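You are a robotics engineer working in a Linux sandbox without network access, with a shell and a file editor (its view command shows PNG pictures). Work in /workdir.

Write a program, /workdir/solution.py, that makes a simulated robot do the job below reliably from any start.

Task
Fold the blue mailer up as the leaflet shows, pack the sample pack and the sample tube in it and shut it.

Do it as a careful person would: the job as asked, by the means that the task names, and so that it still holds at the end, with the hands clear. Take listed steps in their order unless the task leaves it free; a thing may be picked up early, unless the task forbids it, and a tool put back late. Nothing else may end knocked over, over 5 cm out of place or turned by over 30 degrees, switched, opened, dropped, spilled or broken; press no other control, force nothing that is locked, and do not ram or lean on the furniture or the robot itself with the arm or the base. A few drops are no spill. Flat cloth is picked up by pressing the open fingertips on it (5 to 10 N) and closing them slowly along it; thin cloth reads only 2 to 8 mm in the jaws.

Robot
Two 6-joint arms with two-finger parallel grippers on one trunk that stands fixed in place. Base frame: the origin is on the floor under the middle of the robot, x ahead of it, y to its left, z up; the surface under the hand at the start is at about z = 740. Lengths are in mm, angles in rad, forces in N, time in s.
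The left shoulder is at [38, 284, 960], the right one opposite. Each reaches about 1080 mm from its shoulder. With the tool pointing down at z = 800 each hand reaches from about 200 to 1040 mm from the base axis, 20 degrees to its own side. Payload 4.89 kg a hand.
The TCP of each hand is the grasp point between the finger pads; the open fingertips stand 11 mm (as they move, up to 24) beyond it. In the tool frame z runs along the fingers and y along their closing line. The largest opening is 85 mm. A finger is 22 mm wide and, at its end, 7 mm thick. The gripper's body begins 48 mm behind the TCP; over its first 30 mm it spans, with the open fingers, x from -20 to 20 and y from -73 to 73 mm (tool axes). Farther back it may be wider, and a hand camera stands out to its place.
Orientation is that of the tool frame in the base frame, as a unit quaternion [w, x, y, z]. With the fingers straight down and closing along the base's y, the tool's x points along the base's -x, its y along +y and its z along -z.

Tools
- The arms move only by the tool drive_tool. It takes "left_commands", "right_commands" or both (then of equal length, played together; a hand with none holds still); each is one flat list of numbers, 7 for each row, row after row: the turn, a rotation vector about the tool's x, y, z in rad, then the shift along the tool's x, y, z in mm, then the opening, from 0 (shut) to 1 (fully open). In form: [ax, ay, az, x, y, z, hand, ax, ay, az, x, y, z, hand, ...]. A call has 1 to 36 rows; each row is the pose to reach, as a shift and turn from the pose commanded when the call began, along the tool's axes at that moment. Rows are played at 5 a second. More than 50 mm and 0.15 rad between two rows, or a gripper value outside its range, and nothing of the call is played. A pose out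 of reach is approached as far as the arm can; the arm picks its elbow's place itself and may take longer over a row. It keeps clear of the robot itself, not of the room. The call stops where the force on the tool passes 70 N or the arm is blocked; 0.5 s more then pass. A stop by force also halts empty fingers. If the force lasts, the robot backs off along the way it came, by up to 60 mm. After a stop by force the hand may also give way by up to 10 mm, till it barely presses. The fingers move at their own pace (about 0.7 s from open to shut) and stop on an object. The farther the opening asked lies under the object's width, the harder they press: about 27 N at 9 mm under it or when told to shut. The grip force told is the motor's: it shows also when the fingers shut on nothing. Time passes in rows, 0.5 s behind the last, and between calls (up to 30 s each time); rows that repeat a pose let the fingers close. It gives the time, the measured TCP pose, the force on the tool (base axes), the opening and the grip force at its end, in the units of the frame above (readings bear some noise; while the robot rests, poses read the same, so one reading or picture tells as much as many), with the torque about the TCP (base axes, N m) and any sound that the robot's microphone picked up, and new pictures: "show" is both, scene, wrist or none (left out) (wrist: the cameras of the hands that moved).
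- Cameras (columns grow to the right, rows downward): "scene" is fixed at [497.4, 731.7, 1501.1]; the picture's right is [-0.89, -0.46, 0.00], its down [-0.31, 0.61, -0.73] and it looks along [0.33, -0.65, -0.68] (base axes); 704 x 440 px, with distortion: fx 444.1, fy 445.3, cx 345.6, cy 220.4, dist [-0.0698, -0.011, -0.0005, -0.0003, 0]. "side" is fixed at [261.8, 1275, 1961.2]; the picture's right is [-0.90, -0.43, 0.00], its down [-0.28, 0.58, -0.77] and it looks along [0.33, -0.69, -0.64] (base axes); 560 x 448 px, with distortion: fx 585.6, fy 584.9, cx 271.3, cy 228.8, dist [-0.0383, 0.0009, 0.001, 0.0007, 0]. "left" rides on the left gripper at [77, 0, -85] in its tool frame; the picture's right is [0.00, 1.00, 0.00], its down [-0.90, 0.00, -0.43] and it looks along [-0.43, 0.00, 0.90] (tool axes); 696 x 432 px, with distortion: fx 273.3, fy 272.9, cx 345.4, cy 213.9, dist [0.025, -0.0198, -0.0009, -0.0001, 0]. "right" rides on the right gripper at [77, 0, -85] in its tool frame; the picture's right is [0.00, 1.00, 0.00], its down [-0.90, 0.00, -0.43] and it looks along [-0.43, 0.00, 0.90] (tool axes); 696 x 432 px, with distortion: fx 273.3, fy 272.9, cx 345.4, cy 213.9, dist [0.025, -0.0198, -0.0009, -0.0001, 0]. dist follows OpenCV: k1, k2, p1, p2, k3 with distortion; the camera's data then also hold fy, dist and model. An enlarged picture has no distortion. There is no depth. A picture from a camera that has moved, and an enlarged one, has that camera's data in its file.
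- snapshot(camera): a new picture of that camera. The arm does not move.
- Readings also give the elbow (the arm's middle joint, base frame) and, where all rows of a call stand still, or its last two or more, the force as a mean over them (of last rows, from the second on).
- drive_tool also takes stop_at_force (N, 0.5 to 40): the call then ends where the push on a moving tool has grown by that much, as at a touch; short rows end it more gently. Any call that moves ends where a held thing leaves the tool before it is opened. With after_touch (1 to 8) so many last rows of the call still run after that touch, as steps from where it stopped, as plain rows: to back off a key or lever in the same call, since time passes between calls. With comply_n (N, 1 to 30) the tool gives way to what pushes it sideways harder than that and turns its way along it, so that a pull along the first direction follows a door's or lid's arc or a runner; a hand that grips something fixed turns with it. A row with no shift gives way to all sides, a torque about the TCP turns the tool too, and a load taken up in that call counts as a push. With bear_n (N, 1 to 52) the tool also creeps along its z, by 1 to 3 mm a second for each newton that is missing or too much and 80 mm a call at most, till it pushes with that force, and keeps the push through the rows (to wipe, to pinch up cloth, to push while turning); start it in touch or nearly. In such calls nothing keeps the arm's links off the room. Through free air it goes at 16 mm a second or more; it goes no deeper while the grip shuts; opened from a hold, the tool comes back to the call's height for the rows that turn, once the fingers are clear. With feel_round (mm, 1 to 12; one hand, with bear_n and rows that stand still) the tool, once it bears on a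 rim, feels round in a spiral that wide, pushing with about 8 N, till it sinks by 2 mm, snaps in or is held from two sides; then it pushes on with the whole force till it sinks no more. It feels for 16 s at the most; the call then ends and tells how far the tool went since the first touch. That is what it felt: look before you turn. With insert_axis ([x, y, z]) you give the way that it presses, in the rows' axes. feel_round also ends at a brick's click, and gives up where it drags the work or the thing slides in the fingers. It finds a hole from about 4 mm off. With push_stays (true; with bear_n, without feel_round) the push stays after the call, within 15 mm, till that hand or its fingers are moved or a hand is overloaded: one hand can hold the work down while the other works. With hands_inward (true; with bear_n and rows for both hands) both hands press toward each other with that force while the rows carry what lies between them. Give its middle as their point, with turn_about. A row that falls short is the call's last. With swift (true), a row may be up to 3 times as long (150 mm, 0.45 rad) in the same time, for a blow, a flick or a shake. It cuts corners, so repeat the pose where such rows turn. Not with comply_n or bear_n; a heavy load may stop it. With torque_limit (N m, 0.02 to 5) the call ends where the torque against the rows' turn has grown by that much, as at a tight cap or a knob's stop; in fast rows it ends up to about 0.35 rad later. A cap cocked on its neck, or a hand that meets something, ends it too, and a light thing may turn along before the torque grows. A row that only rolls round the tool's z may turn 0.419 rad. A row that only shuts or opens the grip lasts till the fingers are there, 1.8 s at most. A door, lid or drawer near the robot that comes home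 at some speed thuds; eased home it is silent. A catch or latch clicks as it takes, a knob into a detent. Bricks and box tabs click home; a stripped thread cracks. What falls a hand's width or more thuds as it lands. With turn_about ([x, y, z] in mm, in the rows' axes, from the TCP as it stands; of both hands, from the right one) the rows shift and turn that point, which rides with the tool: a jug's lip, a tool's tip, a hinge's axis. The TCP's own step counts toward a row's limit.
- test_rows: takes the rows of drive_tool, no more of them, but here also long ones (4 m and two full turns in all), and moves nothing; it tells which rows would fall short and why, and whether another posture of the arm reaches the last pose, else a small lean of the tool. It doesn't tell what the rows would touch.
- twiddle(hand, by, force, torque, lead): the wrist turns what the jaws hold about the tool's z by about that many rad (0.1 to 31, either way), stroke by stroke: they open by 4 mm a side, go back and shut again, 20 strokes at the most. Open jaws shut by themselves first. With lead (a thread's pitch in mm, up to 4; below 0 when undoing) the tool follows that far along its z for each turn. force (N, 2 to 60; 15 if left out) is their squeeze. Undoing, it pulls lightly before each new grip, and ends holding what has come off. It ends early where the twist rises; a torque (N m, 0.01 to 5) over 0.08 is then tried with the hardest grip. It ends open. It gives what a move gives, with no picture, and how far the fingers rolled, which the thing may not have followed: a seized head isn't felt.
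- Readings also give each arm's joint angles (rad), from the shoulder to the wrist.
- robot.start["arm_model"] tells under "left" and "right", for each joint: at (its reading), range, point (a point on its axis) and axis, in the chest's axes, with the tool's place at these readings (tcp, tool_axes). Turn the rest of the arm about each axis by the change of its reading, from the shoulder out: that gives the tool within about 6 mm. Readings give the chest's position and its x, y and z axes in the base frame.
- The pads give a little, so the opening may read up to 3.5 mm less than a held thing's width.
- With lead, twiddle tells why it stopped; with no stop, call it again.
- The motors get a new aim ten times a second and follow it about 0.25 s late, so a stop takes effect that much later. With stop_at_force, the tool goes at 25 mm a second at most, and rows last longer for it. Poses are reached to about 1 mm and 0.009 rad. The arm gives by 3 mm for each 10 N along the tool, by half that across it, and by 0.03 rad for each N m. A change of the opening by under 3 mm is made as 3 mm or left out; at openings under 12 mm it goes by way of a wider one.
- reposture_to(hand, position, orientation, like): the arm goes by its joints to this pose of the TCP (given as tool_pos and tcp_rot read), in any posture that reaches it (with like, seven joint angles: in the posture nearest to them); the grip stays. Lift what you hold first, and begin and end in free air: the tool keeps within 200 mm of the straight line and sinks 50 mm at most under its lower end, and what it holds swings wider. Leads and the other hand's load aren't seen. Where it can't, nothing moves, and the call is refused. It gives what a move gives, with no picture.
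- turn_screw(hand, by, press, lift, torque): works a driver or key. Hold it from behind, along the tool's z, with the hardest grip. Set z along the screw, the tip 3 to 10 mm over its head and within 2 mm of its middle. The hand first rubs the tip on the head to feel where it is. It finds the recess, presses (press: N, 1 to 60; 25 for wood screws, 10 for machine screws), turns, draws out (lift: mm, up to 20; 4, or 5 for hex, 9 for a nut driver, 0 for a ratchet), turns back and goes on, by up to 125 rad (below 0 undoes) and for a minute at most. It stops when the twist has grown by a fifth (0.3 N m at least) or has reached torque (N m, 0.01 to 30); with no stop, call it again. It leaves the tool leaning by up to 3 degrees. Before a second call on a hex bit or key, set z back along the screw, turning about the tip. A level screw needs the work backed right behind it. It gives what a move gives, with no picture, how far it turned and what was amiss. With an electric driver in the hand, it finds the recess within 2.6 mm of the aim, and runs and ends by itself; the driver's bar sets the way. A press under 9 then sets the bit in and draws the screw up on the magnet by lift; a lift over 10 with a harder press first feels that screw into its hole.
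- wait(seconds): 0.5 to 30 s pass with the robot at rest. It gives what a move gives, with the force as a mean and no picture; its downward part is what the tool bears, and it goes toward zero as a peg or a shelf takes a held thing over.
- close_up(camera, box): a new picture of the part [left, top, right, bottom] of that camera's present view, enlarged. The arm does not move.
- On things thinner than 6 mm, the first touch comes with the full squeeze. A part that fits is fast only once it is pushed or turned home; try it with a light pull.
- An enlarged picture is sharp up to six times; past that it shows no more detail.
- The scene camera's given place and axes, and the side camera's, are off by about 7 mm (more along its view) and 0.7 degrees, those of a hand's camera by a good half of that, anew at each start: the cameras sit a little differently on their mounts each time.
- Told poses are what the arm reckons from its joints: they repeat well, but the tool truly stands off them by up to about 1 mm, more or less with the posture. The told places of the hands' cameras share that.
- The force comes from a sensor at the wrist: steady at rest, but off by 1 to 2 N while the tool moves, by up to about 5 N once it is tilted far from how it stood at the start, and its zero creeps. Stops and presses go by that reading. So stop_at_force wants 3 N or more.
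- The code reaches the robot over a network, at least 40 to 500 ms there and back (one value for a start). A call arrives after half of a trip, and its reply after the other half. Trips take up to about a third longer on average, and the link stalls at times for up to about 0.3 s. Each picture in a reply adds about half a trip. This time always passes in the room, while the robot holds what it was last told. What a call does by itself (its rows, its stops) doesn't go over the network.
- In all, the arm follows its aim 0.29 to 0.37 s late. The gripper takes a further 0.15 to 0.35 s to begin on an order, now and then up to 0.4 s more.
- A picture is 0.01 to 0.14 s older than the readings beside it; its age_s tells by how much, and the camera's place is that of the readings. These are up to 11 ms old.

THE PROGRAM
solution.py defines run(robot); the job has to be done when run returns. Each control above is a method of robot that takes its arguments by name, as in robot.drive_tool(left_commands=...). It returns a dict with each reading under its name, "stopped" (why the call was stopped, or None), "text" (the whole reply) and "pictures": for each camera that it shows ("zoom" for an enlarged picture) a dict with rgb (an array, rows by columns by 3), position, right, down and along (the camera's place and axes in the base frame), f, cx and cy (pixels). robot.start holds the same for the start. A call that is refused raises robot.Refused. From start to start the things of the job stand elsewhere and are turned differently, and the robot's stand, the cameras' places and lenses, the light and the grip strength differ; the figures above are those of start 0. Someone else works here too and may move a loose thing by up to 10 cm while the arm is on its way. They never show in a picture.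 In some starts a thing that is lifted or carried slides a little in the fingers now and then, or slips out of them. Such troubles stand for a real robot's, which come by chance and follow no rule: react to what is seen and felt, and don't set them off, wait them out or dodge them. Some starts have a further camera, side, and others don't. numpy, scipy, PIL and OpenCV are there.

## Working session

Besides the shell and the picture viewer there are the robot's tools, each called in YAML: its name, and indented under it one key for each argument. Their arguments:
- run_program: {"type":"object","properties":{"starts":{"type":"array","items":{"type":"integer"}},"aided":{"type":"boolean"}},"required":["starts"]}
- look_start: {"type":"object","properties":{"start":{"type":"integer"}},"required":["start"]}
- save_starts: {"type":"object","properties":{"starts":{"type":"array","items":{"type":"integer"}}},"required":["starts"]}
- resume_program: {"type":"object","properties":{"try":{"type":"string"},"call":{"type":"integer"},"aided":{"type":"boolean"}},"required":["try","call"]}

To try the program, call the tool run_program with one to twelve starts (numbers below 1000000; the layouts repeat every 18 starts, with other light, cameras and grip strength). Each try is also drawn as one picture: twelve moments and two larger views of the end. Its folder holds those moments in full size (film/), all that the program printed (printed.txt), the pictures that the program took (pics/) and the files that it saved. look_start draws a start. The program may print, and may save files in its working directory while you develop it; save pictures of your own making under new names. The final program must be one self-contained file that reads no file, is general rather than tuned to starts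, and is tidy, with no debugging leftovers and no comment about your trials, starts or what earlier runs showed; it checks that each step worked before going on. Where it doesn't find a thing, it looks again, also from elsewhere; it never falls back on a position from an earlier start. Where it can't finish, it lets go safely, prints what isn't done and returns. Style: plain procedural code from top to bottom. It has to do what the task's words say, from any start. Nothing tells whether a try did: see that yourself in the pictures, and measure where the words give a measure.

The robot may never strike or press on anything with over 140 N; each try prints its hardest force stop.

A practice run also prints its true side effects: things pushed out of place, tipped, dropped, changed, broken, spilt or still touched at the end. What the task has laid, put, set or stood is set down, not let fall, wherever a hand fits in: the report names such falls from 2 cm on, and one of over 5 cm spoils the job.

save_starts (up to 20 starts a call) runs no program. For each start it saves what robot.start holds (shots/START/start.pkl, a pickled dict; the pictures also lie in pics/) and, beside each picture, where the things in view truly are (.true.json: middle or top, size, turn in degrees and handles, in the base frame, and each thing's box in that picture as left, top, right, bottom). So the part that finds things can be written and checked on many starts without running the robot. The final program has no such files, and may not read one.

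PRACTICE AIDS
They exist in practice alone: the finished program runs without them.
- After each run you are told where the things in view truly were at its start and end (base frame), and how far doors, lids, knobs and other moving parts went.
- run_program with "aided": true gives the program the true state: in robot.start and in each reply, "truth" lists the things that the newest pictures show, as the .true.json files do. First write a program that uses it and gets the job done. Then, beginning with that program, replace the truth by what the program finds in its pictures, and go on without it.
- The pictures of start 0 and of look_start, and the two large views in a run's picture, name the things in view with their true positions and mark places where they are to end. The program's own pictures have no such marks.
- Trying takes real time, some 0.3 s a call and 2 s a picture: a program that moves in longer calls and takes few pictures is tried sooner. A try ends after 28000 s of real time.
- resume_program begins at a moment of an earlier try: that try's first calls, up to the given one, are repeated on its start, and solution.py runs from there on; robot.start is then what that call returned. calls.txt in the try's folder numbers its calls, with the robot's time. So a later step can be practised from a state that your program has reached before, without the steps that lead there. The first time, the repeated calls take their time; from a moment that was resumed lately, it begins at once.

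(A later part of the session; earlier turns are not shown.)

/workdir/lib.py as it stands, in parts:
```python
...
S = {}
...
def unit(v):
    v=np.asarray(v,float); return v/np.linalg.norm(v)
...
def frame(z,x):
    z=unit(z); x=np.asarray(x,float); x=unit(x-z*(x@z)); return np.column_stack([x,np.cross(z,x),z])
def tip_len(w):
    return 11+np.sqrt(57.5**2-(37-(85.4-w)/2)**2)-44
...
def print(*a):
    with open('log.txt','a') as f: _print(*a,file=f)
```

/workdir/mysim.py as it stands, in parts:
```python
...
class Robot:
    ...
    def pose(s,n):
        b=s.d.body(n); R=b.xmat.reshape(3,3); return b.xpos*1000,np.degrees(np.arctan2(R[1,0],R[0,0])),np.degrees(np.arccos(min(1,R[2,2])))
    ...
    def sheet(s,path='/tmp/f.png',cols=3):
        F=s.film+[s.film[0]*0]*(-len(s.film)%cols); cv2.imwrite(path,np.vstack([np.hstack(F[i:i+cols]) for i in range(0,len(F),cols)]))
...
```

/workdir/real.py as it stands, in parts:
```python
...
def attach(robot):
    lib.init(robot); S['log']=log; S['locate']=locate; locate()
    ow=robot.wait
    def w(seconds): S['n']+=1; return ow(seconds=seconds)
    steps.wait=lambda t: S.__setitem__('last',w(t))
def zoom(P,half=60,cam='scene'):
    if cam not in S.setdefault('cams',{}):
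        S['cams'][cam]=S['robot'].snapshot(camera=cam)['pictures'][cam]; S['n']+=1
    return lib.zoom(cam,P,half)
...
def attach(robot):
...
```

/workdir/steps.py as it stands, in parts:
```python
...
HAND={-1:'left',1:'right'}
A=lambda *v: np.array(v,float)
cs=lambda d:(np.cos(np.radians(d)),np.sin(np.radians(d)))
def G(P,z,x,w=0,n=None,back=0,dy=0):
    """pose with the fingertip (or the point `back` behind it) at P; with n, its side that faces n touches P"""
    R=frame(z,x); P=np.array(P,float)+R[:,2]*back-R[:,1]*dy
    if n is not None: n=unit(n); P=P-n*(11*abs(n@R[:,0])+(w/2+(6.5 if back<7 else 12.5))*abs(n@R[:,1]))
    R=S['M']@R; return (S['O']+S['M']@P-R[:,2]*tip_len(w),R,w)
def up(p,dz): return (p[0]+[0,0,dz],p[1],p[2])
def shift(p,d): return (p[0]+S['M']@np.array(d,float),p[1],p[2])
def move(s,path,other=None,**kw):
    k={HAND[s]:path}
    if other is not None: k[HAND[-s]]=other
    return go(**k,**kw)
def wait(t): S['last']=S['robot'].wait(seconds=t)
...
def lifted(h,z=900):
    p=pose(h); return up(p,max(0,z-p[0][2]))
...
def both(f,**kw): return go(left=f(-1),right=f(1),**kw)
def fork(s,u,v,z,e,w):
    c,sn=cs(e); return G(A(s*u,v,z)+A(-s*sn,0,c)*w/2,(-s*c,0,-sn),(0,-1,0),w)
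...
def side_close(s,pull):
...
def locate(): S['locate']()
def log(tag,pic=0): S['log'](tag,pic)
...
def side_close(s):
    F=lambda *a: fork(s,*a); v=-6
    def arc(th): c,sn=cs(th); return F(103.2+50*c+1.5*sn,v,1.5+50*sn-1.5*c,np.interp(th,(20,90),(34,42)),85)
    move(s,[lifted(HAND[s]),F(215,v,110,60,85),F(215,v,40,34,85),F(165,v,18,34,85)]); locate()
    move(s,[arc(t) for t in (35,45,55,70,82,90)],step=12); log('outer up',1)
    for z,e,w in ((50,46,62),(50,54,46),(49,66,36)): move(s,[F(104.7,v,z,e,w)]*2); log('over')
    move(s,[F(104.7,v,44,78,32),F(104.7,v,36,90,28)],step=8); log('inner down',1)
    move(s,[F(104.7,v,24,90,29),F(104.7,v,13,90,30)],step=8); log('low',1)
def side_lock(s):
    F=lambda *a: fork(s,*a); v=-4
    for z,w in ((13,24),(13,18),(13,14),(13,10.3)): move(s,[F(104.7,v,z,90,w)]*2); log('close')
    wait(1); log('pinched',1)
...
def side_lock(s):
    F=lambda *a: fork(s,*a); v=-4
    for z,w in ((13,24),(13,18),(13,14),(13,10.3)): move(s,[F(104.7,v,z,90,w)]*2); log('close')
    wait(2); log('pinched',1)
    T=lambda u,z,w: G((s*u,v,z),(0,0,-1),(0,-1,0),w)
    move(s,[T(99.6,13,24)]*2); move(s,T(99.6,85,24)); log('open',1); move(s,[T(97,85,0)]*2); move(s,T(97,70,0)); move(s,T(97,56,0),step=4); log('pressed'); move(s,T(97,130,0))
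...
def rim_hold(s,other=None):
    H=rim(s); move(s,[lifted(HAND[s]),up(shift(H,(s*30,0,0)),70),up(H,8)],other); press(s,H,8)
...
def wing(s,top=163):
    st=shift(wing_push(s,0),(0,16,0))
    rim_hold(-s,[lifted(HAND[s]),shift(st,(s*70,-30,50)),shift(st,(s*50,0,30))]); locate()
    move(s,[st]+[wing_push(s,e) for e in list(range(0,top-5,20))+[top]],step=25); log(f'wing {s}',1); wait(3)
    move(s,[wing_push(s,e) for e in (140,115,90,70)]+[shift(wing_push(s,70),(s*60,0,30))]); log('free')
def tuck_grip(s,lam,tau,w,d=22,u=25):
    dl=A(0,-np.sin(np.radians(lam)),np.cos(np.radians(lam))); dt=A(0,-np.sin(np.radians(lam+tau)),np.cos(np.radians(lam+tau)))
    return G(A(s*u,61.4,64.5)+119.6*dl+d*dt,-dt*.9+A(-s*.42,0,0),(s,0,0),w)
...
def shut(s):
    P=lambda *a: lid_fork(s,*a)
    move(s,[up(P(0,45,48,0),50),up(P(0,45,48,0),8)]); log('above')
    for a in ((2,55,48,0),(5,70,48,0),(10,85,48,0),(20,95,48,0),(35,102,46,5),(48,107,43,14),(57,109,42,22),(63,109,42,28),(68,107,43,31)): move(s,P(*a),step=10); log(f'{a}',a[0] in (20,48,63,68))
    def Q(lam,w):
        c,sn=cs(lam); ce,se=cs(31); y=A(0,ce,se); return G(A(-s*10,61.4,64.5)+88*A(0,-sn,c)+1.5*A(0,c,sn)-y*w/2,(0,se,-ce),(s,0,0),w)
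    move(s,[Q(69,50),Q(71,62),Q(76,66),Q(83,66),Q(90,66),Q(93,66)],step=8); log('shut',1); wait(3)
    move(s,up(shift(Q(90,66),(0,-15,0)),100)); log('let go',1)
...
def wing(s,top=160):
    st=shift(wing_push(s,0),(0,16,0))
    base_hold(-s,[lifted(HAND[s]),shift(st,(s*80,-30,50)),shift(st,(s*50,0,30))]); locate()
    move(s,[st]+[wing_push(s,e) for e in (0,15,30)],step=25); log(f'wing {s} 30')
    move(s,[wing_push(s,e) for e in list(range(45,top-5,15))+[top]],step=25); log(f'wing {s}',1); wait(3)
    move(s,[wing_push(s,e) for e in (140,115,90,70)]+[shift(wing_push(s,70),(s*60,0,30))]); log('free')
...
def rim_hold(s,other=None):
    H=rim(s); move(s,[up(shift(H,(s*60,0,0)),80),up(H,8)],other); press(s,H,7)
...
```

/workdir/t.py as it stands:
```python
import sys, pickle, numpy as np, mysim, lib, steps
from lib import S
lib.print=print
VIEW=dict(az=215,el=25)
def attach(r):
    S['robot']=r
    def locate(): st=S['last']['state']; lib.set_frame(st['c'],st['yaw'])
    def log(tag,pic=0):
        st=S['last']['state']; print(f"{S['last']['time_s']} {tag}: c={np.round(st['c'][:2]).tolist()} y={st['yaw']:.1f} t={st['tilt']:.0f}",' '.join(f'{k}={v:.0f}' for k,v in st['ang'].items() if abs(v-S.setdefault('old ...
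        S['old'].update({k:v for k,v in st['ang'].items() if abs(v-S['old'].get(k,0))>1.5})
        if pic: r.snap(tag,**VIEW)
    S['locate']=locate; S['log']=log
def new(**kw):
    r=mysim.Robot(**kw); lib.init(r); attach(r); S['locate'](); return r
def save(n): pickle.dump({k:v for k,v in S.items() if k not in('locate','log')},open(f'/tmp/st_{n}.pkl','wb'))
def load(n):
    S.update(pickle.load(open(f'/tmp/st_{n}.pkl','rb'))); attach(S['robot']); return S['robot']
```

View /tmp/w.png

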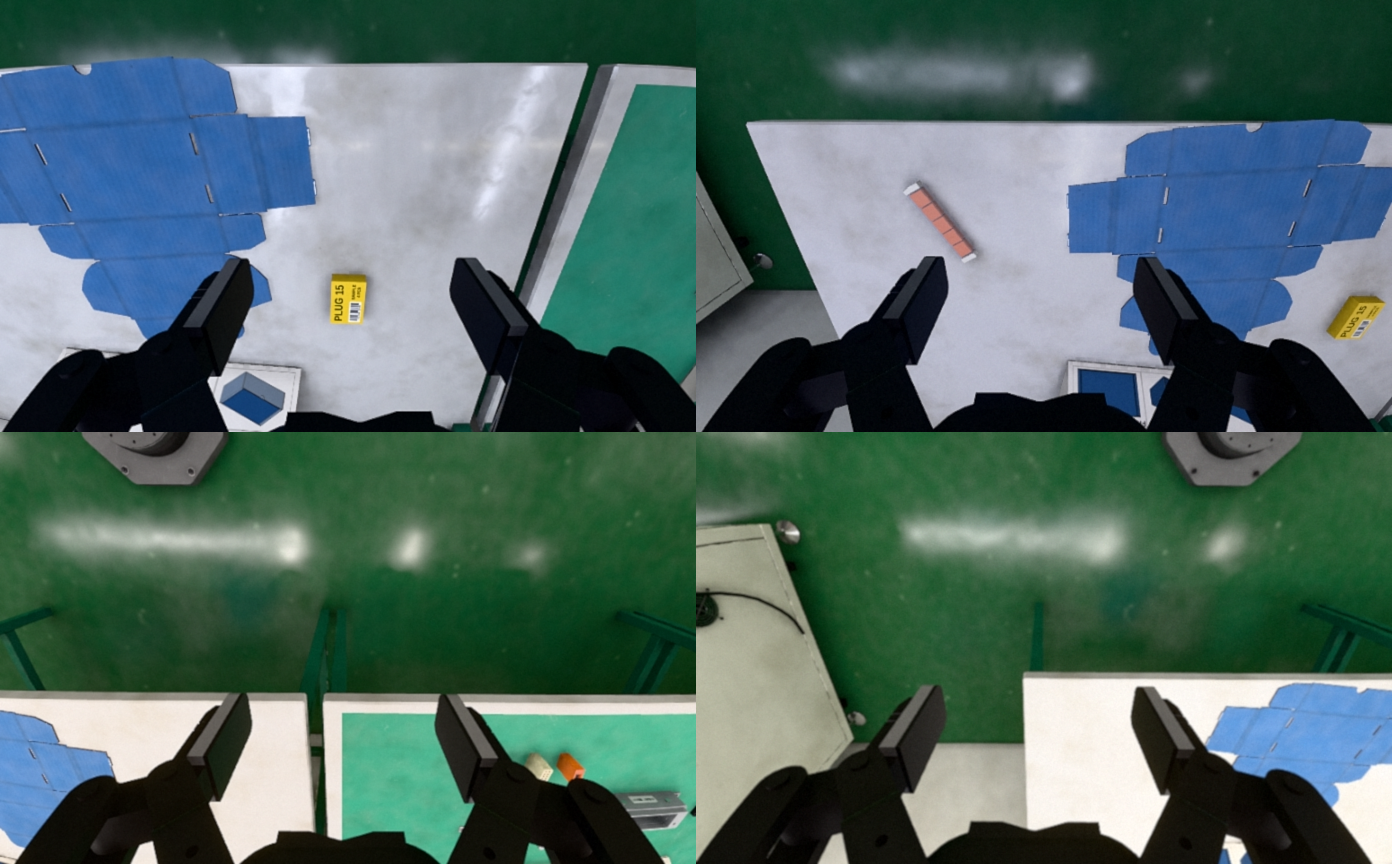

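```bash
cd /workdir && cat >> steps.py <<'EOF'
def view(s,cam,target,w=85):
    d=unit(A(*target)-A(*cam)); x=unit(np.cross(d,np.cross((0,0,-1),d))); c,sn=cs(13.5)
    R=frame(d*c+x*sn,x); R=S['M']@R
    return (S['O']+S['M']@A(*cam)-R@A(77,0,-85),R,w)
READY=lambda s,w=85: view(s,(s*230,-170,310),(0,10,40),w)
def clear(show='none'):
    both(lambda s:[lifted(HAND[s],900),READY(s)],show=show)
def tuck(s):
    P=lambda *a: tuck_grip(s,*a)
    rim_hold(-s,[up(READY(s,30),20),P(0,0,30,110),P(0,0,30,80)]); locate(); log('rim')
    move(s,P(0,0,30)); move(s,[P(0,0,0)]*2); log('tuck gripped',1)
    move(s,[P(-2,t,0) for t in (20,40,60,80,96)]); log('tuck bent',1)
    move(s,[P(-1,t,0) for t in (75,52)]); move(s,[P(-1,52,30)]*2); move(s,P(-1,52,30,90)); log('tuck free',1)
def grasp_pose(c,yaw,z,w,want):
    ca,sa=cs(yaw); x=A(ca,sa,0); x*=np.sign(x@want); R=frame((0,0,-1),x)
    return (A(c[0],c[1],740+z)+[0,0,tip_len(w)],R,w)
def pack(s,c,yaw,width,z,place,tilt):
    want=A(-1,-s*.01,0); P=lambda h,w: grasp_pose(c,yaw,h,w,want); side=np.sign(P(0,0)[1][:,0]@S['M'][:,0])
    move(s,P(150,85),show='wrist'); log('hover'); move(s,[P(40,width+26),P(z+1.5,width+26)],step=25)
    move(s,[P(z,width-5)]*2); log('gripped'); print('   w',S['last'][HAND[s]+'_opening'],S['last'][HAND[s]+'_grasp_force'])
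    move(s,[P(60,width-5),P(160,width-5)],show='wrist'); log('lifted')
    u,v,h=place; ct,st=cs(tilt); Q=lambda dv,dz,w: G((-side*u,v+dv,h+dz),(0,st,-ct),(side,0,0),w)
    move(s,[shift(Q(-30,130,width-5),(s*130,-50,20)),Q(-v-25,130,width-5),Q(-v-15,70,width-5),Q(0,25,width-5)]); log('over',1)
    move(s,Q(0,0,width-5),step=8); log('down'); move(s,[Q(0,0,width+7)]*2); log('released',1)
    move(s,[Q(-4,25,width+7),Q(-v-15,70,width+7),Q(-v-25,130,width+7),shift(Q(-30,130,width+7),(s*130,-50,20))]); log('out')
EOF
cat > a5.py <<'EOF'
from t import *
from steps import *
import steps
r=load('box'); VIEW.update(az=265,el=8,half=170,at=np.array([0,0,110]))
try:
    clear(); wing(-1); wing(1); save('wings')
    it=S['last']['state']['items']
    pack(1,it['tube'][0],it['tube'][1],26,3,(8,33,15),25); clear()
    pack(-1,it['pack'][0],it['pack'][1],52,10,(20,-13,25),0); clear(); print(S['last']['state']['items']); save('packed')
    tuck(1); save('tucked'); shut(1)
finally: r.sheet(cols=4)
EOF
python a5.py | cut -c1-260
```

```text
11.3 wing -1 72: c=[660.0, 0.0] y=-89.6 t=0 bw=92 lid=6 llw=63 | Lbback-llw:4 Lbpad-llw:5 Rbpad-base:24 bw-liw:1.0 bw-lwt:3 bw-riw:1.0 bw-rwt:3
13.7 straddled: c=[660.0, 0.0] y=-89.6 t=0 bw=88 lid=1 llw=142 | Lapad-lid:2 Lbpad-llw:6 Rbpad-base:20 bw-liw:0.7 bw-lwt:2 bw-riw:0.7 bw-rwt:2
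14.8 pinched: c=[660.0, 0.0] y=-89.6 t=0 llw=169 | Lapad-lid:6 Lbpad-llw:4 Rbpad-base:20
19.9 free: c=[660.0, 0.0] y=-89.6 t=0 llw=96 | Lapad-lid:3 Lbpad-llw:3 Rbpad-base:20
29.5 wing 1 72: c=[660.0, 0.0] y=-89.8 t=0 bw=92 lid=8 llw=91 rlw=61 | Lapad-base:24 Raback-rlw:4 Rapad-rlw:5 bw-liw:1.0 bw-lwt:3 bw-riw:1.0 bw-rwt:3
31.9 straddled: c=[660.0, 0.0] y=-89.9 t=0 bw=87 lid=2 rlw=142 | Lapad-base:21 Rapad-rlw:6 Rbpad-lid:2 bw-liw:0.7 bw-lwt:3 bw-riw:0.7 bw-rwt:3
33.0 pinched: c=[660.0, 0.0] y=-89.9 t=0 rlw=169 | Lapad-base:20 Rapad-rlw:4 Rbpad-lid:6
38.1 free: c=[660.0, 0.0] y=-89.9 t=0 rlw=96 | Lapad-base:20 Rapad-rlw:3 Rbpad-lid:3
42.9 hover: c=[660.0, 0.0] y=-89.9 t=0 rlw=93 | 
45.7 gripped: c=[660.0, 0.0] y=-89.9 t=0 llw=90 | Rapad-tube:15 Rbpad-tube:15
   w 25.9 14.8
47.2 lifted: c=[660.0, 0.0] y=-89.9 t=0 rlw=92 | Rapad-tube:15 Rbpad-tube:15
51.1 over: c=[660.0, -0.0] y=-89.8 t=0  | Rapad-tube:15 Rbpad-tube:15
52.4 down: c=[660.0, -0.0] y=-89.8 t=0  | Rapad-tube:15 Rbpad-tube:15
53.3 released: c=[660.0, -0.0] y=-89.8 t=0  | Rapad-tube:0.6 Rbpad-tube:0.5 base-tube:0.8
55.6 out: c=[660.0, -0.0] y=-89.8 t=0  | base-tube:0.2
60.4 hover: c=[660.0, -0.0] y=-89.8 t=0 bw=89 rlw=90 | base-tube:0.2
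63.2 gripped: c=[660.0, -0.0] y=-89.8 t=0  | Lapad-pack:15 Lbpad-pack:15 base-tube:0.2
   w 51.9 14.8
64.7 lifted: c=[660.0, -0.0] y=-89.8 t=0  | Lapad-pack:15 Lbpad-pack:15 base-tube:0.2
69.0 over: c=[660.0, -0.0] y=-89.8 t=0  | Lapad-pack:15 Lbpad-pack:15 base-tube:0.2
70.3 down: c=[660.0, -0.0] y=-89.8 t=0  | Lapad-pack:15 Lbpad-pack:15 base-tube:0.2
71.2 released: c=[660.0, -0.0] y=-89.8 t=0  | Lapad-pack:0.6 Lbpad-pack:0.6 base-pack:0.3 base-tube:0.2
73.5 out: c=[660.0, -0.0] y=-89.8 t=0  | base-pack:0.3 base-tube:0.2
{'pack': (array([647.41270673, -19.93361868, 752.49902491]), np.float64(90.34633543183361), np.float64(4.059691443515577e-05)), 'tube': (array([695.03790854,   8.55823266, 751.49910121]), np.float64(-89.58365143755373), np.float64(4.052502962544369e-05))}
79.2 rim: c=[660.0, -0.0] y=-89.8 t=0  | Lapad-lwt:10 Lbpad-lwt:11 base-pack:0.3 base-tube:0.2
81.0 tuck gripped: c=[660.0, -0.0] y=-89.8 t=0  | Lapad-lwt:7 Lbpad-lwt:9 Rapad-tf:9 Rbpad-tf:9 base-pack:0.3 base-tube:0.2 lbe-low:1.1 lfe-low:0.9
84.3 tuck bent: c=[660.0, -0.0] y=-89.8 t=0 bw=86 lid=5 tf=93 | Lapad-lwt:7 Lbpad-lwt:9 Rapad-tf:12 Rbpad-tf:15 base-pack:0.3 base-tube:0.2 lbe-low:1.4 lfe-low:2
87.8 tuck free: c=[660.0, -0.0] y=-89.8 t=0 bw=87 lid=2 tf=45 | Lapad-lwt:7 Lbpad-lwt:9 Rapad-tf:10 Rbpad-tf:13 base-pack:0.4 base-tube:0.3 lbe-liw:0.2 lbe-low:2 lfe-low:3
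90.3 above: c=[660.0, -0.0] y=-89.8 t=0  | Lapad-lwt:7 Lbpad-lwt:9 base-pack:0.3 base-tube:0.2 lbe-low:3 lfe-low:3
91.2 (2, 55, 48, 0): c=[660.0, -0.0] y=-89.8 t=0 tf=58 | Lapad-lwt:7 Lbpad-lwt:9 Rapad-tf:2 base-pack:0.3 base-tube:0.2 lbe-low:3 lfe-low:3
92.1 (5, 70, 48, 0): c=[660.0, -0.0] y=-89.8 t=0 bw=89 lid=5 tf=70 | Lapad-lwt:7 Lbpad-lwt:9 Rapad-tf:3 base-pack:0.3 base-tube:0.2 lbe-liw:0.2 lbe-low:3 lfe-low:3
93.0 (10, 85, 48, 0): c=[660.0, -0.0] y=-89.8 t=0 bw=92 tf=85 | Lapad-lwt:7 Lbpad-lwt:9 Rapad-tf:4 base-pack:0.3 base-tube:0.2 lbe-low:3 lfe-low:3
94.1 (20, 95, 48, 0): c=[660.0, -0.0] y=-89.8 t=0 lid=16 tf=94 | Lapad-lwt:7 Lbpad-lwt:9 Rapad-tf:5 base-pack:0.3 base-tube:0.2 bw-lwt:1.4 bw-rwt:1.4 lbe-low:3 lfe-low:3
95.4 (35, 102, 46, 5): c=[660.0, -0.0] y=-89.8 t=0 lid=31 tf=101 | Lapad-lwt:7 Lbpad-lwt:9 Rapad-tf:5 base-pack:0.3 base-tube:0.2 bw-lwt:1.1 bw-rwt:1.1 lbe-low:3 lfe-low:3
96.5 (48, 107, 43, 14): c=[660.0, -0.0] y=-89.8 t=0 lid=44 tf=105 | Lapad-lwt:7 Lbpad-lwt:9 Rapad-tf:5 Rbpad-lid:5 base-pack:0.3 base-tube:0.2 bw-lwt:0.5 bw-rwt:0.5 lbe-low:3 lfe-low:3
97.4 (57, 109, 42, 22): c=[660.0, -0.0] y=-89.8 t=0 bw=90 lid=56 | Lapad-lwt:7 Lbpad-lwt:9 Rapad-tf:5 Rbpad-lid:7 base-pack:0.3 base-tube:0.2 lbe-low:4 lfe-low:3
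98.3 (63, 109, 42, 28): c=[660.0, -0.0] y=-89.7 t=0 lid=62 | Lapad-lwt:7 Lbpad-lwt:9 Rapad-tf:5 Rbpad-lid:6 base-pack:0.3 base-tube:0.2 lbe-low:3 lfe-low:3
99.0 (68, 107, 43, 31): c=[660.0, -0.0] y=-89.7 t=0 lid=68 tf=101 | Lapad-lwt:7 Lbpad-lwt:8 Rapad-tf:4 Rbpad-lid:6 base-pack:0.3 base-tube:0.2 fw-tf:1.5 lbe-low:3 lfe-low:4
101.5 shut: c=[660.0, -0.0] y=-89.7 t=0 fw=84 bw=92 lid=90 tf=89 | Lapad-lwt:8 Lbpad-lwt:9 Rbpad-lid:5 base-pack:0.4 base-tf:4 base-tube:0.4 fw-tf:4 lbe-low:5 lfe-liw:1.2 lfe-low:5 lfe-lwt:7 rfe-rwt:5
105.6 let go: c=[660.0, -1.0] y=-89.7 t=0  | Lapad-lwt:7 Lbpad-lwt:8 Rbpad-lid:2 base-pack:0.3 base-tf:0.9 base-tube:0.2 bw-lwt:0.4 bw-rwt:0.4 fw-tf:2 lbe-low:4 lfe-liw:0.2 lfe-low:2
```

```bash
cd /workdir
cat > solution.py <<'EOF'
import sys, traceback
sys.path.insert(0,'/workdir')
import real
from steps import *
def look(tag):
    clear(show='both'); log(tag); locate()
    real.print('   items',[(t['name'],t['centre'],t['yaw'],t['tilt']) for t in S['last']['truth'] if t['name'].startswith('sample')])
def item(name):
    for cam in ('scene','left','right'):
        for t in S['robot'].snapshot(camera=cam)['truth']:
            if t['name']==name: return t
def run(robot):
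    real.attach(robot); log('start',1); locate()
    try:
        move(1,up(pose('right'),150),up(pose('left'),40)); move(-1,READY(-1)); look('L done')
        side_close(1); side_lock(1); move(1,READY(1),up(pose('left'),160)); look('box')
        wing(-1); look('wing L'); wing(1); look('wings')
        t=item('sample tube'); pack(1,t['centre'],t['yaw'],26,3,(8,33,15),25); look('tube in')
        t=item('sample pack'); pack(-1,t['centre'],t['yaw'],52,10,(20,-13,25),0); look('pack in')
        tuck(1); shut(1); real.zoom((0,0,40),110); wait(3); look('end'); wait(10); look('end2'); real.zoom((0,0,40),110)
    except Exception: real.print(traceback.format_exc())
EOF
```

```text
(no output)
```

resume_program:
  try: "024_start16"
  call: 156
  aided: true

```text
start 16: the program ran to its end; ended at 508 s after 120 calls; force stops 0; side effects: none; picture: runs/025_start16/film.png
truly, at the start (base frame, mm): blue mailer middle [704.0, 94.0, 741.0], turned -87.0 degrees; sample pack middle [906.0, 374.0, 749.0], turned 177.0 degrees; blue mailer inside top [708.0, 94.0, 743.0], turned -87.0 degrees; sample tube middle [719.0, -324.0, 748.0], turned -150.0 degrees; blue mailer left inner wall middle [691.0, 298.0, 741.0], turned to 0.0 degrees (shut 90.0, open 0.0); blue mailer left wall top middle [694.0, 263.0, 741.0], turned to 0.0 degrees (shut 90.0, open 0.0); blue mailer left outer wall middle [696.0, 229.0, 741.0], turned to 0.0 degrees (shut 90.0, open 0.0); blue mailer right inner wall middle [716.0, -110.0, 741.0], turned to 0.0 degrees (shut 90.0, open 0.0); blue mailer right front ear middle [620.0, -39.0, 741.0], turned to -0.0 degrees (shut 90.0, open 0.0); blue mailer left front ear middle [605.0, 215.0, 741.0], turned to -0.0 degrees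 (shut 90.0, open 0.0); blue mailer right wall top middle [714.0, -76.0, 741.0], turned to 0.0 degrees (shut 90.0, open 0.0); blue mailer left back ear middle [788.0, 227.0, 741.0], turned to 0.0 degrees (shut 90.0, open 0.0); blue mailer right outer wall middle [712.0, -41.0, 741.0], turned to 0.0 degrees (shut 90.0, open 0.0); blue mailer left lid wing middle [882.0, 220.0, 741.0], turned to 0.0 degrees (shut 90.0, open 0.0); blue mailer right back ear middle [803.0, -28.0, 741.0], turned to 0.0 degrees (shut 90.0, open 0.0); blue mailer front wall middle [611.0, 88.0, 741.0], turned to 0.0 degrees (shut 90.0, open 0.0)
truly, at the end (base frame, mm): blue mailer middle [647.0, -7.0, 741.0], turned -107.0 degrees; sample pack middle [640.0, 15.0, 752.0], turned -107.0 degrees; blue mailer inside top [651.0, -9.0, 743.0], turned -107.0 degrees; sample tube middle [763.0, -306.0, 748.0], turned -150.0 degrees; blue mailer right lid wing middle [615.0, -112.0, 820.0], turned to -42.8 degrees (shut 90.0, open 0.0); blue mailer right wall top middle [617.0, -103.0, 806.0], turned to 70.1 degrees (shut 90.0, open 0.0); blue mailer left wall top middle [676.0, 88.0, 804.0], turned to 93.5 degrees (shut 90.0, open 0.0); blue mailer right front ear middle [585.0, -93.0, 772.0], turned to 89.5 degrees (shut 90.0, open 0.0); blue mailer left lid wing middle [672.0, 77.0, 781.0], turned to 99.4 degrees (shut 90.0, open 0.0); blue mailer right inner wall middle [619.0, -98.0, 776.0], turned to 106.1 degrees (shut 90.0, open 0.0); blue mailer right outer wall middle [617.0, -106.0, 773.0], turned to 89.6 degrees (shut 90.0, open 0.0); blue mailer left outer wall middle [677.0, 92.0, 773.0], turned to 89.6 degrees (shut 90.0, open 0.0); blue mailer left inner wall middle [675.0,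 85.0, 773.0], turned to 85.9 degrees (shut 90.0, open 0.0); blue mailer lid middle [648.0, -8.0, 805.0], turned to 89.4 degrees (shut 90.0, open 0.0); blue mailer tuck flap middle [591.0, 10.0, 776.0], turned to 90.2 degrees (shut 90.0, open 0.0); blue mailer front wall middle [588.0, 11.0, 773.0], turned to 89.7 degrees (shut 90.0, open 0.0)
truly, parts that move: blue mailer left inner wall turns from 90 (shut) to 0 (open) degrees: 0 at the start, 0 to 104.6 on the way, 85.9 at the end; blue mailer left wall top turns from 90 (shut) to 0 (open) degrees: 0 at the start, 0 to 94.7 on the way, 93.5 at the end; blue mailer left outer wall turns from 90 (shut) to 0 (open) degrees: 0 at the start, 0 to 90.4 on the way, 89.6 at the end; blue mailer right inner wall turns from 90 (shut) to 0 (open) degrees: 0 at the start, 0 to 109.6 on the way, 106.1 at the end; blue mailer right front ear turns from 90 (shut) to 0 (open) degrees: -0 at the start, -0 to 90.7 on the way, 89.5 at the end; blue mailer left front ear turns from 90 (shut) to 0 (open) degrees: -0 at the start, -0 to 90 on the way, 89.5 at the end; blue mailer right wall top turns from 90 (shut) to 0 (open) degrees: 0 at the start, 0 to 99.5 on the way, 70.1 at the end; blue mailer left back ear turns from 90 (shut) to 0 (open) degrees: 0 at the start, 0 to 90 on the way, 89.5 at the end
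```

```bash
cd /workdir; cut -c1-260 runs/025_start16/log.txt
```

```text
restored 0.14
[1] 304.7 start: ([661.0, -2.0], -90.0, 0) rfe=89 rbe=91 fw=90 bw=90 lwt=94 row=44 rwt=52 liw=86 low=90 lfe=90 | lF=[0, 0, -1] w=0 rF=[1, -2, 13] w=24 e=5
[4] 311.4 L done: ([661.0, -2.0], -90.0, 0)  | lF=[1, 0, -1] w=85 rF=[0, 0, -1] w=85 e=1
   items [('sample pack', [906.0, 374.0, 749.0], 177.0, 0), ('sample tube', [719.0, -324.0, 748.0], -150.0, 0)]
[7] 319.4 outer up: ([661.0, -1.0], -90.0, 0) row=88 | lF=[-2, -5, 15] w=25 rF=[1, 0, 0] w=85 e=6
[9] 320.6 over: ([661.0, -1.0], -90.0, 0)  | lF=[-2, -5, 14] w=25 rF=[1, 0, -1] w=53 e=6
[11] 322.2 over: ([661.0, -1.0], -90.0, 0) rwt=65 riw=2 rfe=91 | lF=[-2, -5, 14] w=25 rF=[1, 1, -1] w=43 e=6
[13] 323.8 over: ([661.0, 0.0], -90.0, 0) rwt=82 riw=5 row=90 | lF=[-1, -5, 15] w=24 rF=[0, 2, 1] w=37 e=6
[15] 325.6 inner down: ([661.0, 0.0], -90.0, 0) rwt=100 riw=45 | lF=[-1, -5, 15] w=24 rF=[0, 1, 4] w=27 e=6
[17] 327.4 low: ([661.0, 0.0], -90.0, 0) riw=58 | lF=[-1, -5, 15] w=25 rF=[-2, 0, 2] w=30 e=6
[18] 329.4 close: ([662.0, -1.0], -90.0, 0) riw=64 rwt=98 | lF=[-1, -4, 15] w=24 rF=[-3, -1, 2] w=26 e=6
[19] 331.2 close: ([662.0, -1.0], -90.0, 0) riw=88 rwt=80 | lF=[0, -3, 14] w=24 rF=[-1, 1, 4] w=20 e=6
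[20] 333.0 close: ([662.0, -1.0], -90.0, 0) riw=99 rwt=74 | lF=[0, -3, 15] w=24 rF=[-1, 1, 5] w=16 e=6
  STOP stopped in row 2 (right hand): the held thing left the tool; the commanded pose is now the measured one
[22] 336.2 close: ([662.0, -1.0], -90.0, 0) riw=110 rwt=69 | lF=[0, -1, 14] w=24 rF=[0, 1, 0] w=10 e=6
[24] 338.9 pinched: ([662.0, -1.0], -90.0, 0)  | lF=[-1, -1, 14] w=24 rF=[-1, 0, 0] w=10 e=6
[27] 341.8 open: ([662.0, -1.0], -90.0, 0)  | lF=[-1, 0, 13] w=24 rF=[0, 0, -1] w=24 e=6
[30] 345.8 pressed: ([662.0, -1.0], -90.0, 0)  | lF=[0, 1, 13] w=24 rF=[3, -5, 26] w=0 e=11
[33] 351.9 box: ([662.0, -1.0], -90.0, 0)  | lF=[0, 1, -1] w=85 rF=[0, 0, 0] w=85 e=2
   items [('sample pack', [906.0, 374.0, 749.0], 177.0, 0), ('sample tube', [719.0, -324.0, 748.0], -150.0, 0)]
[36] 359.7 wing -1 72: ([662.0, -1.0], -90.0, 0) llw=61 lid=8 | lF=[-3, 3, -2] w=0 rF=[2, -3, 13] w=25 e=6
[39] 362.6 straddled: ([662.0, -1.0], -90.0, 0) llw=145 lid=-1 | lF=[-2, -1, -2] w=32 rF=[2, -2, 13] w=25 e=6
[41] 364.2 pinched: ([662.0, -1.0], -90.0, 0) llw=172 lid=0 | lF=[-1, 1, 0] w=8 rF=[2, -2, 13] w=25 e=6
[43] 370.5 free: ([662.0, -1.0], -90.0, 0) llw=100 | lF=[0, 0, -2] w=44 rF=[3, -2, 13] w=25 e=6
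[45] 374.8 wing L: ([662.0, -1.0], -90.0, 0)  | lF=[0, 1, -1] w=85 rF=[0, 0, -1] w=85 e=1
   items [('sample pack', [906.0, 374.0, 749.0], 177.0, 0), ('sample tube', [719.0, -324.0, 748.0], -150.0, 0)]
[48] 382.6 wing 1 72: ([652.0, -1.0], -98.0, 0) rlw=16 lid=9 | lF=[-3, -5, 12] w=26 rF=[7, 5, 2] w=0 e=5
[51] 386.2 straddled: ([646.0, -2.0], -104.0, 0) rlw=6 lid=11 | lF=[-3, -5, 10] w=25 rF=[4, 3, 0] w=32 e=4
[53] 387.8 pinched: ([646.0, -2.0], -104.0, 0) lid=6 | lF=[-3, -4, 10] w=25 rF=[1, 1, 0] w=10 e=4
[55] 394.2 free: ([645.0, -6.0], -108.0, 0) rlw=4 lid=1 | lF=[0, -3, 9] w=24 rF=[0, 0, -1] w=44 e=3
[57] 398.7 wings: ([645.0, -6.0], -108.0, 0)  | lF=[0, 0, -1] w=85 rF=[0, 1, 0] w=85 e=2
   items [('sample pack', [906.0, 374.0, 749.0], 177.0, 0), ('sample tube', [719.0, -324.0, 748.0], -150.0, 0)]
[58] 401.4 hover: ([645.0, -6.0], -108.0, 0)  | lF=[0, 1, -1] w=85 rF=[0, 0, 0] w=85 e=2
  STOP stopped in row 2 (right hand): the held thing left the tool; the commanded pose is now the measured one
[61] 407.1 gripped: ([645.0, -6.0], -108.0, 0)  | lF=[0, 1, -1] w=85 rF=[-2, 2, 4] w=25 e=1
   w 25.2 0.6
[62] 408.8 lifted: ([645.0, -6.0], -108.0, 0)  | lF=[0, 0, -1] w=85 rF=[-1, 1, 0] w=21 e=1
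[64] 412.7 over: ([645.0, -6.0], -108.0, 0)  | lF=[0, 0, -1] w=85 rF=[0, -1, 1] w=21 e=1
[65] 414.6 down: ([645.0, -6.0], -108.0, 0)  | lF=[0, 0, -1] w=85 rF=[0, 0, 1] w=21 e=1
[67] 416.2 released: ([645.0, -6.0], -108.0, 0)  | lF=[0, 0, -1] w=85 rF=[0, 0, 0] w=33 e=1
[68] 419.0 out: ([645.0, -6.0], -108.0, 0)  | lF=[0, 1, -1] w=85 rF=[-1, -1, 0] w=33 e=2
[69] 421.4 tube in: ([645.0, -6.0], -108.0, 0)  | lF=[0, 0, -1] w=85 rF=[0, 0, 0] w=85 e=1
   items [('sample pack', [906.0, 374.0, 749.0], 177.0, 0), ('sample tube', [763.0, -306.0, 748.0], -150.0, 0)]
[70] 424.6 hover: ([645.0, -6.0], -108.0, 0)  | lF=[1, -1, -1] w=85 rF=[0, 0, 0] w=85 e=1
[72] 428.1 gripped: ([645.0, -6.0], -108.0, 0)  | lF=[1, 0, -1] w=51 rF=[-1, 0, 0] w=85 e=1
   w 51.2 14.9
[73] 430.1 lifted: ([645.0, -6.0], -108.0, 0)  | lF=[1, 0, -1] w=51 rF=[0, 0, 0] w=85 e=1
[75] 434.5 over: ([645.0, -6.0], -108.0, 0)  | lF=[1, 0, -1] w=51 rF=[0, 0, -1] w=85 e=1
[76] 436.3 down: ([645.0, -6.0], -108.0, 0)  | lF=[0, 0, -1] w=51 rF=[0, 0, -1] w=85 e=1
[78] 437.5 released: ([645.0, -6.0], -108.0, 0)  | lF=[1, 0, 0] w=59 rF=[0, 0, 0] w=85 e=1
[79] 440.3 out: ([645.0, -6.0], -108.0, 0)  | lF=[1, 0, -1] w=59 rF=[0, 0, -1] w=85 e=1
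[80] 444.9 pack in: ([645.0, -6.0], -108.0, 0)  | lF=[0, 0, -2] w=85 rF=[0, 0, 0] w=85 e=1
   items [('sample pack', [639.0, 17.0, 752.0], -108.0, 0), ('sample tube', [763.0, -306.0, 748.0], -150.0, 0)]
[82] 450.2 rim: ([645.0, -6.0], -108.0, 0)  | lF=[0, -2, 12] w=40 rF=[0, 0, 0] w=30 e=5
[85] 453.2 tuck gripped: ([645.0, -6.0], -108.0, 0) lid=-2 | lF=[0, -2, 12] w=40 rF=[0, 1, 0] w=3 e=5
[87] 456.9 tuck bent: ([647.0, -8.0], -107.0, 0) tf=94 lid=1 | lF=[1, 0, 11] w=40 rF=[3, -5, 2] w=3 e=5
[91] 462.3 tuck free: ([647.0, -7.0], -107.0, 0) tf=47 | lF=[0, 0, 11] w=40 rF=[1, -2, 0] w=30 e=5
[92] 465.4 above: ([647.0, -7.0], -107.0, 0)  | lF=[0, -1, 12] w=40 rF=[0, 1, 0] w=48 e=5
[93] 467.5 (2, 55, 48, 0): ([647.0, -7.0], -107.0, 0) tf=54 lid=3 riw=108 | lF=[0, -1, 11] w=40 rF=[0, 1, 1] w=48 e=5
[94] 468.6 (5, 70, 48, 0): ([647.0, -7.0], -107.0, 0) tf=68 lid=6 | lF=[0, -1, 11] w=40 rF=[1, 1, 2] w=48 e=5
[95] 469.8 (10, 85, 48, 0): ([647.0, -7.0], -107.0, 0) tf=82 lid=11 | lF=[0, -1, 11] w=40 rF=[0, 1, 4] w=48 e=5
[97] 471.2 (20, 95, 48, 0): ([647.0, -7.0], -107.0, 0) tf=92 lid=19 rlw=-1 rwt=71 | lF=[0, 0, 11] w=40 rF=[1, 1, 5] w=49 e=5
[98] 473.0 (35, 102, 46, 5): ([647.0, -7.0], -107.0, 0) tf=100 lid=30 rlw=-12 riw=106 | lF=[0, -1, 11] w=40 rF=[0, 0, 5] w=46 e=5
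  STOP stopped in row 3 (right hand): the held thing left the tool; the commanded pose is now the measured one
[101] 475.8 (48, 107, 43, 14): ([647.0, -7.0], -107.0, 0) tf=102 lid=46 rlw=-23 | lF=[-1, -1, 10] w=40 rF=[2, -2, 4] w=44 e=5
[102] 477.2 (57, 109, 42, 22): ([647.0, -7.0], -107.0, 0) tf=104 lid=56 rlw=-28 | lF=[-1, -1, 10] w=40 rF=[0, -3, 4] w=42 e=5
[104] 478.3 (63, 109, 42, 28): ([647.0, -7.0], -107.0, 0) lid=62 rlw=-31 | lF=[-1, -1, 10] w=40 rF=[0, -2, 4] w=42 e=5
[106] 479.5 (68, 107, 43, 31): ([647.0, -7.0], -107.0, 0) lid=67 rlw=-33 | lF=[-1, 0, 10] w=40 rF=[1, -2, 5] w=42 e=5
[108] 482.5 shut: ([647.0, -7.0], -107.0, 0) tf=90 lid=89 | lF=[-1, -1, 10] w=40 rF=[1, -1, 7] w=68 e=5
[111] 487.8 let go: ([647.0, -7.0], -107.0, 0) rlw=-43 | lF=[-1, -1, 10] w=40 rF=[0, -1, 1] w=66 e=5
[114] 495.0 end: ([647.0, -7.0], -107.0, 0)  | lF=[0, 0, -1] w=85 rF=[0, 0, 0] w=85 e=1
   items [('sample pack', [640.0, 15.0, 752.0], -107.0, 0), ('sample tube', [763.0, -306.0, 748.0], -150.0, 0)]
[115] 507.1 end2: ([647.0, -7.0], -107.0, 0)  | lF=[0, 0, -1] w=85 rF=[0, 0, 0] w=85 e=2
   items [('sample pack', [640.0, 15.0, 752.0], -107.0, 0), ('sample tube', [763.0, -306.0, 748.0], -150.0, 0)]
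```

View /workdir/runs/025_start16/film.png

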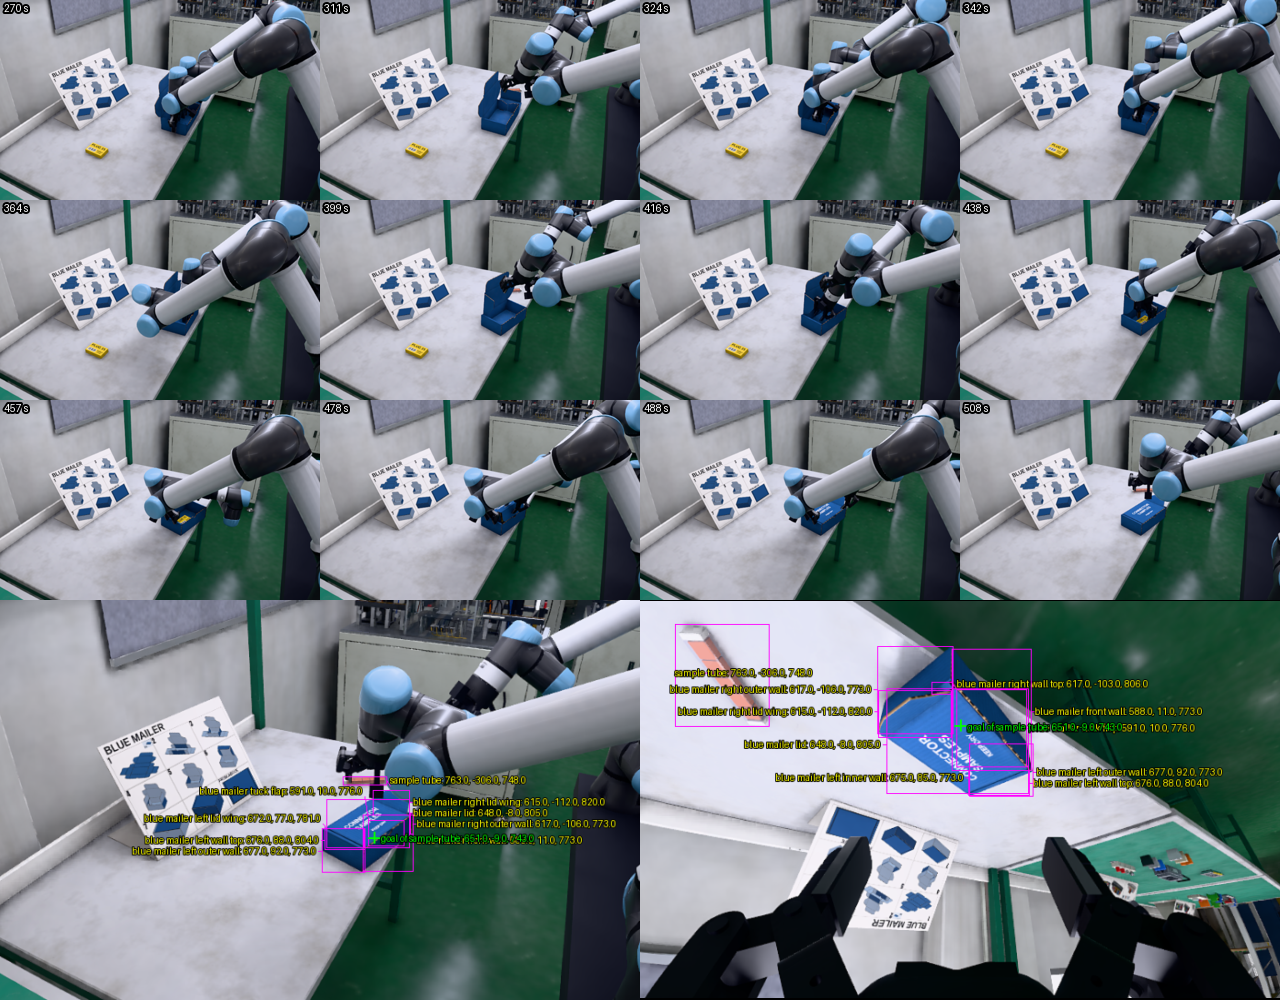

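```bash
cd /workdir && ls runs/025_start16/pics | grep png | tr '\n' ' '; sed -n 155,222p runs/025_start16/calls.txt | cut -c1-60 | tr '\n' ';'
```

```text
196_scene.png 199_left.png 199_right.png 199_scene.png 204_scene.png 206_scene.png 208_scene.png 210_scene.png 212_scene.png 219_scene.png 222_scene.png 228_left.png 228_right.png 228_scene.png 234_scene.png 236_scene.png 240_left.png 240_right.png 240_scene.png 246_scene.png 248_scene.png 252_left.png 252_right.png 252_scene.png 253_scene.png 254_right.png 258_right.png 260_scene.png 263_scene.png 265_left.png 265_right.png 265_scene.png 266_scene.png 267_left.png 270_left.png 272_scene.png 275_scene.png 277_left.png 277_right.png 277_scene.png 282_scene.png 284_scene.png 288_scene.png 294_scene.png 298_scene.png 301_scene.png 303_scene.png 305_scene.png 308_scene.png 309_scene.png 310_zoom.png 312_left.png 312_right.png 312_scene.png 314_left.png 314_right.png 314_scene.png 315_zoom.png 155 303.5 s drive_tool;156 304.7 s drive_tool;157 304.8 s snapshot;158 306.5 s drive_tool;159 308.9 s drive_tool;160 311.4 s drive_tool;161 315.5 s drive_tool;162 316.8 s drive_tool;163 319.4 s drive_tool;164 320.6 s drive_tool;165 320.7 s snapshot;166 322.2 s drive_tool;167 322.4 s snapshot;168 323.8 s drive_tool;169 323.9 s snapshot;170 325.6 s drive_tool;171 325.7 s snapshot;172 327.4 s drive_tool;173 327.6 s snapshot;174 329.4 s drive_tool;175 331.2 s drive_tool;176 333.0 s drive_tool;177 335.2 s drive_tool;178 336.2 s drive_tool;179 338.9 s wait;180 339.0 s snapshot;181 340.7 s drive_tool;182 341.8 s drive_tool;183 342.0 s snapshot;184 343.2 s drive_tool;185 344.2 s drive_tool;186 345.8 s drive_tool;187 347.0 s drive_tool;188 349.3 s drive_tool;189 351.9 s drive_tool;190 355.5 s drive_tool;191 356.9 s drive_tool;192 359.7 s drive_tool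;193 360.9 s drive_tool;194 362.6 s drive_tool;195 362.8 s snapshot;196 364.2 s drive_tool;197 364.4 s snapshot;198 368.1 s wait;199 370.5 s drive_tool;200 373.6 s drive_tool;201 374.8 s drive_tool;202 378.4 s drive_tool;203 379.8 s drive_tool;204 382.6 s drive_tool;205 383.8 s drive_tool;206 386.2 s drive_tool;207 386.3 s snapshot;208 387.8 s drive_tool;209 388.1 s snapshot;210 391.8 s wait;211 394.2 s drive_tool;212 397.5 s drive_tool;213 398.7 s drive_tool;214 399.1 s snapshot;215 401.4 s drive_tool;216 403.7 s drive_tool;217 406.1 s drive_tool;218 407.1 s drive_tool;219 408.8 s drive_tool;220 412.7 s drive_tool;221 413.0 s snapshot;222 414.6 s drive_tool;
```

```bash
cd /workdir && python - <<'EOF'
import cv2,numpy as np,vis
p='runs/025_start16/pics/'
a=cv2.imread(p+'228_left.png');b=cv2.imread(p+'228_right.png')
c=lambda i,x,y,w=230,h=150:cv2.resize(i[y:y+h,x:x+w],(696,432),interpolation=cv2.INTER_CUBIC)
vis.sheet([a,b,c(a,230,80),c(b,230,80),cv2.imread(p+'254_right.png'),cv2.imread(p+'258_right.png')],'/tmp/w.png',2)
EOF
```

```text
(no output)
```

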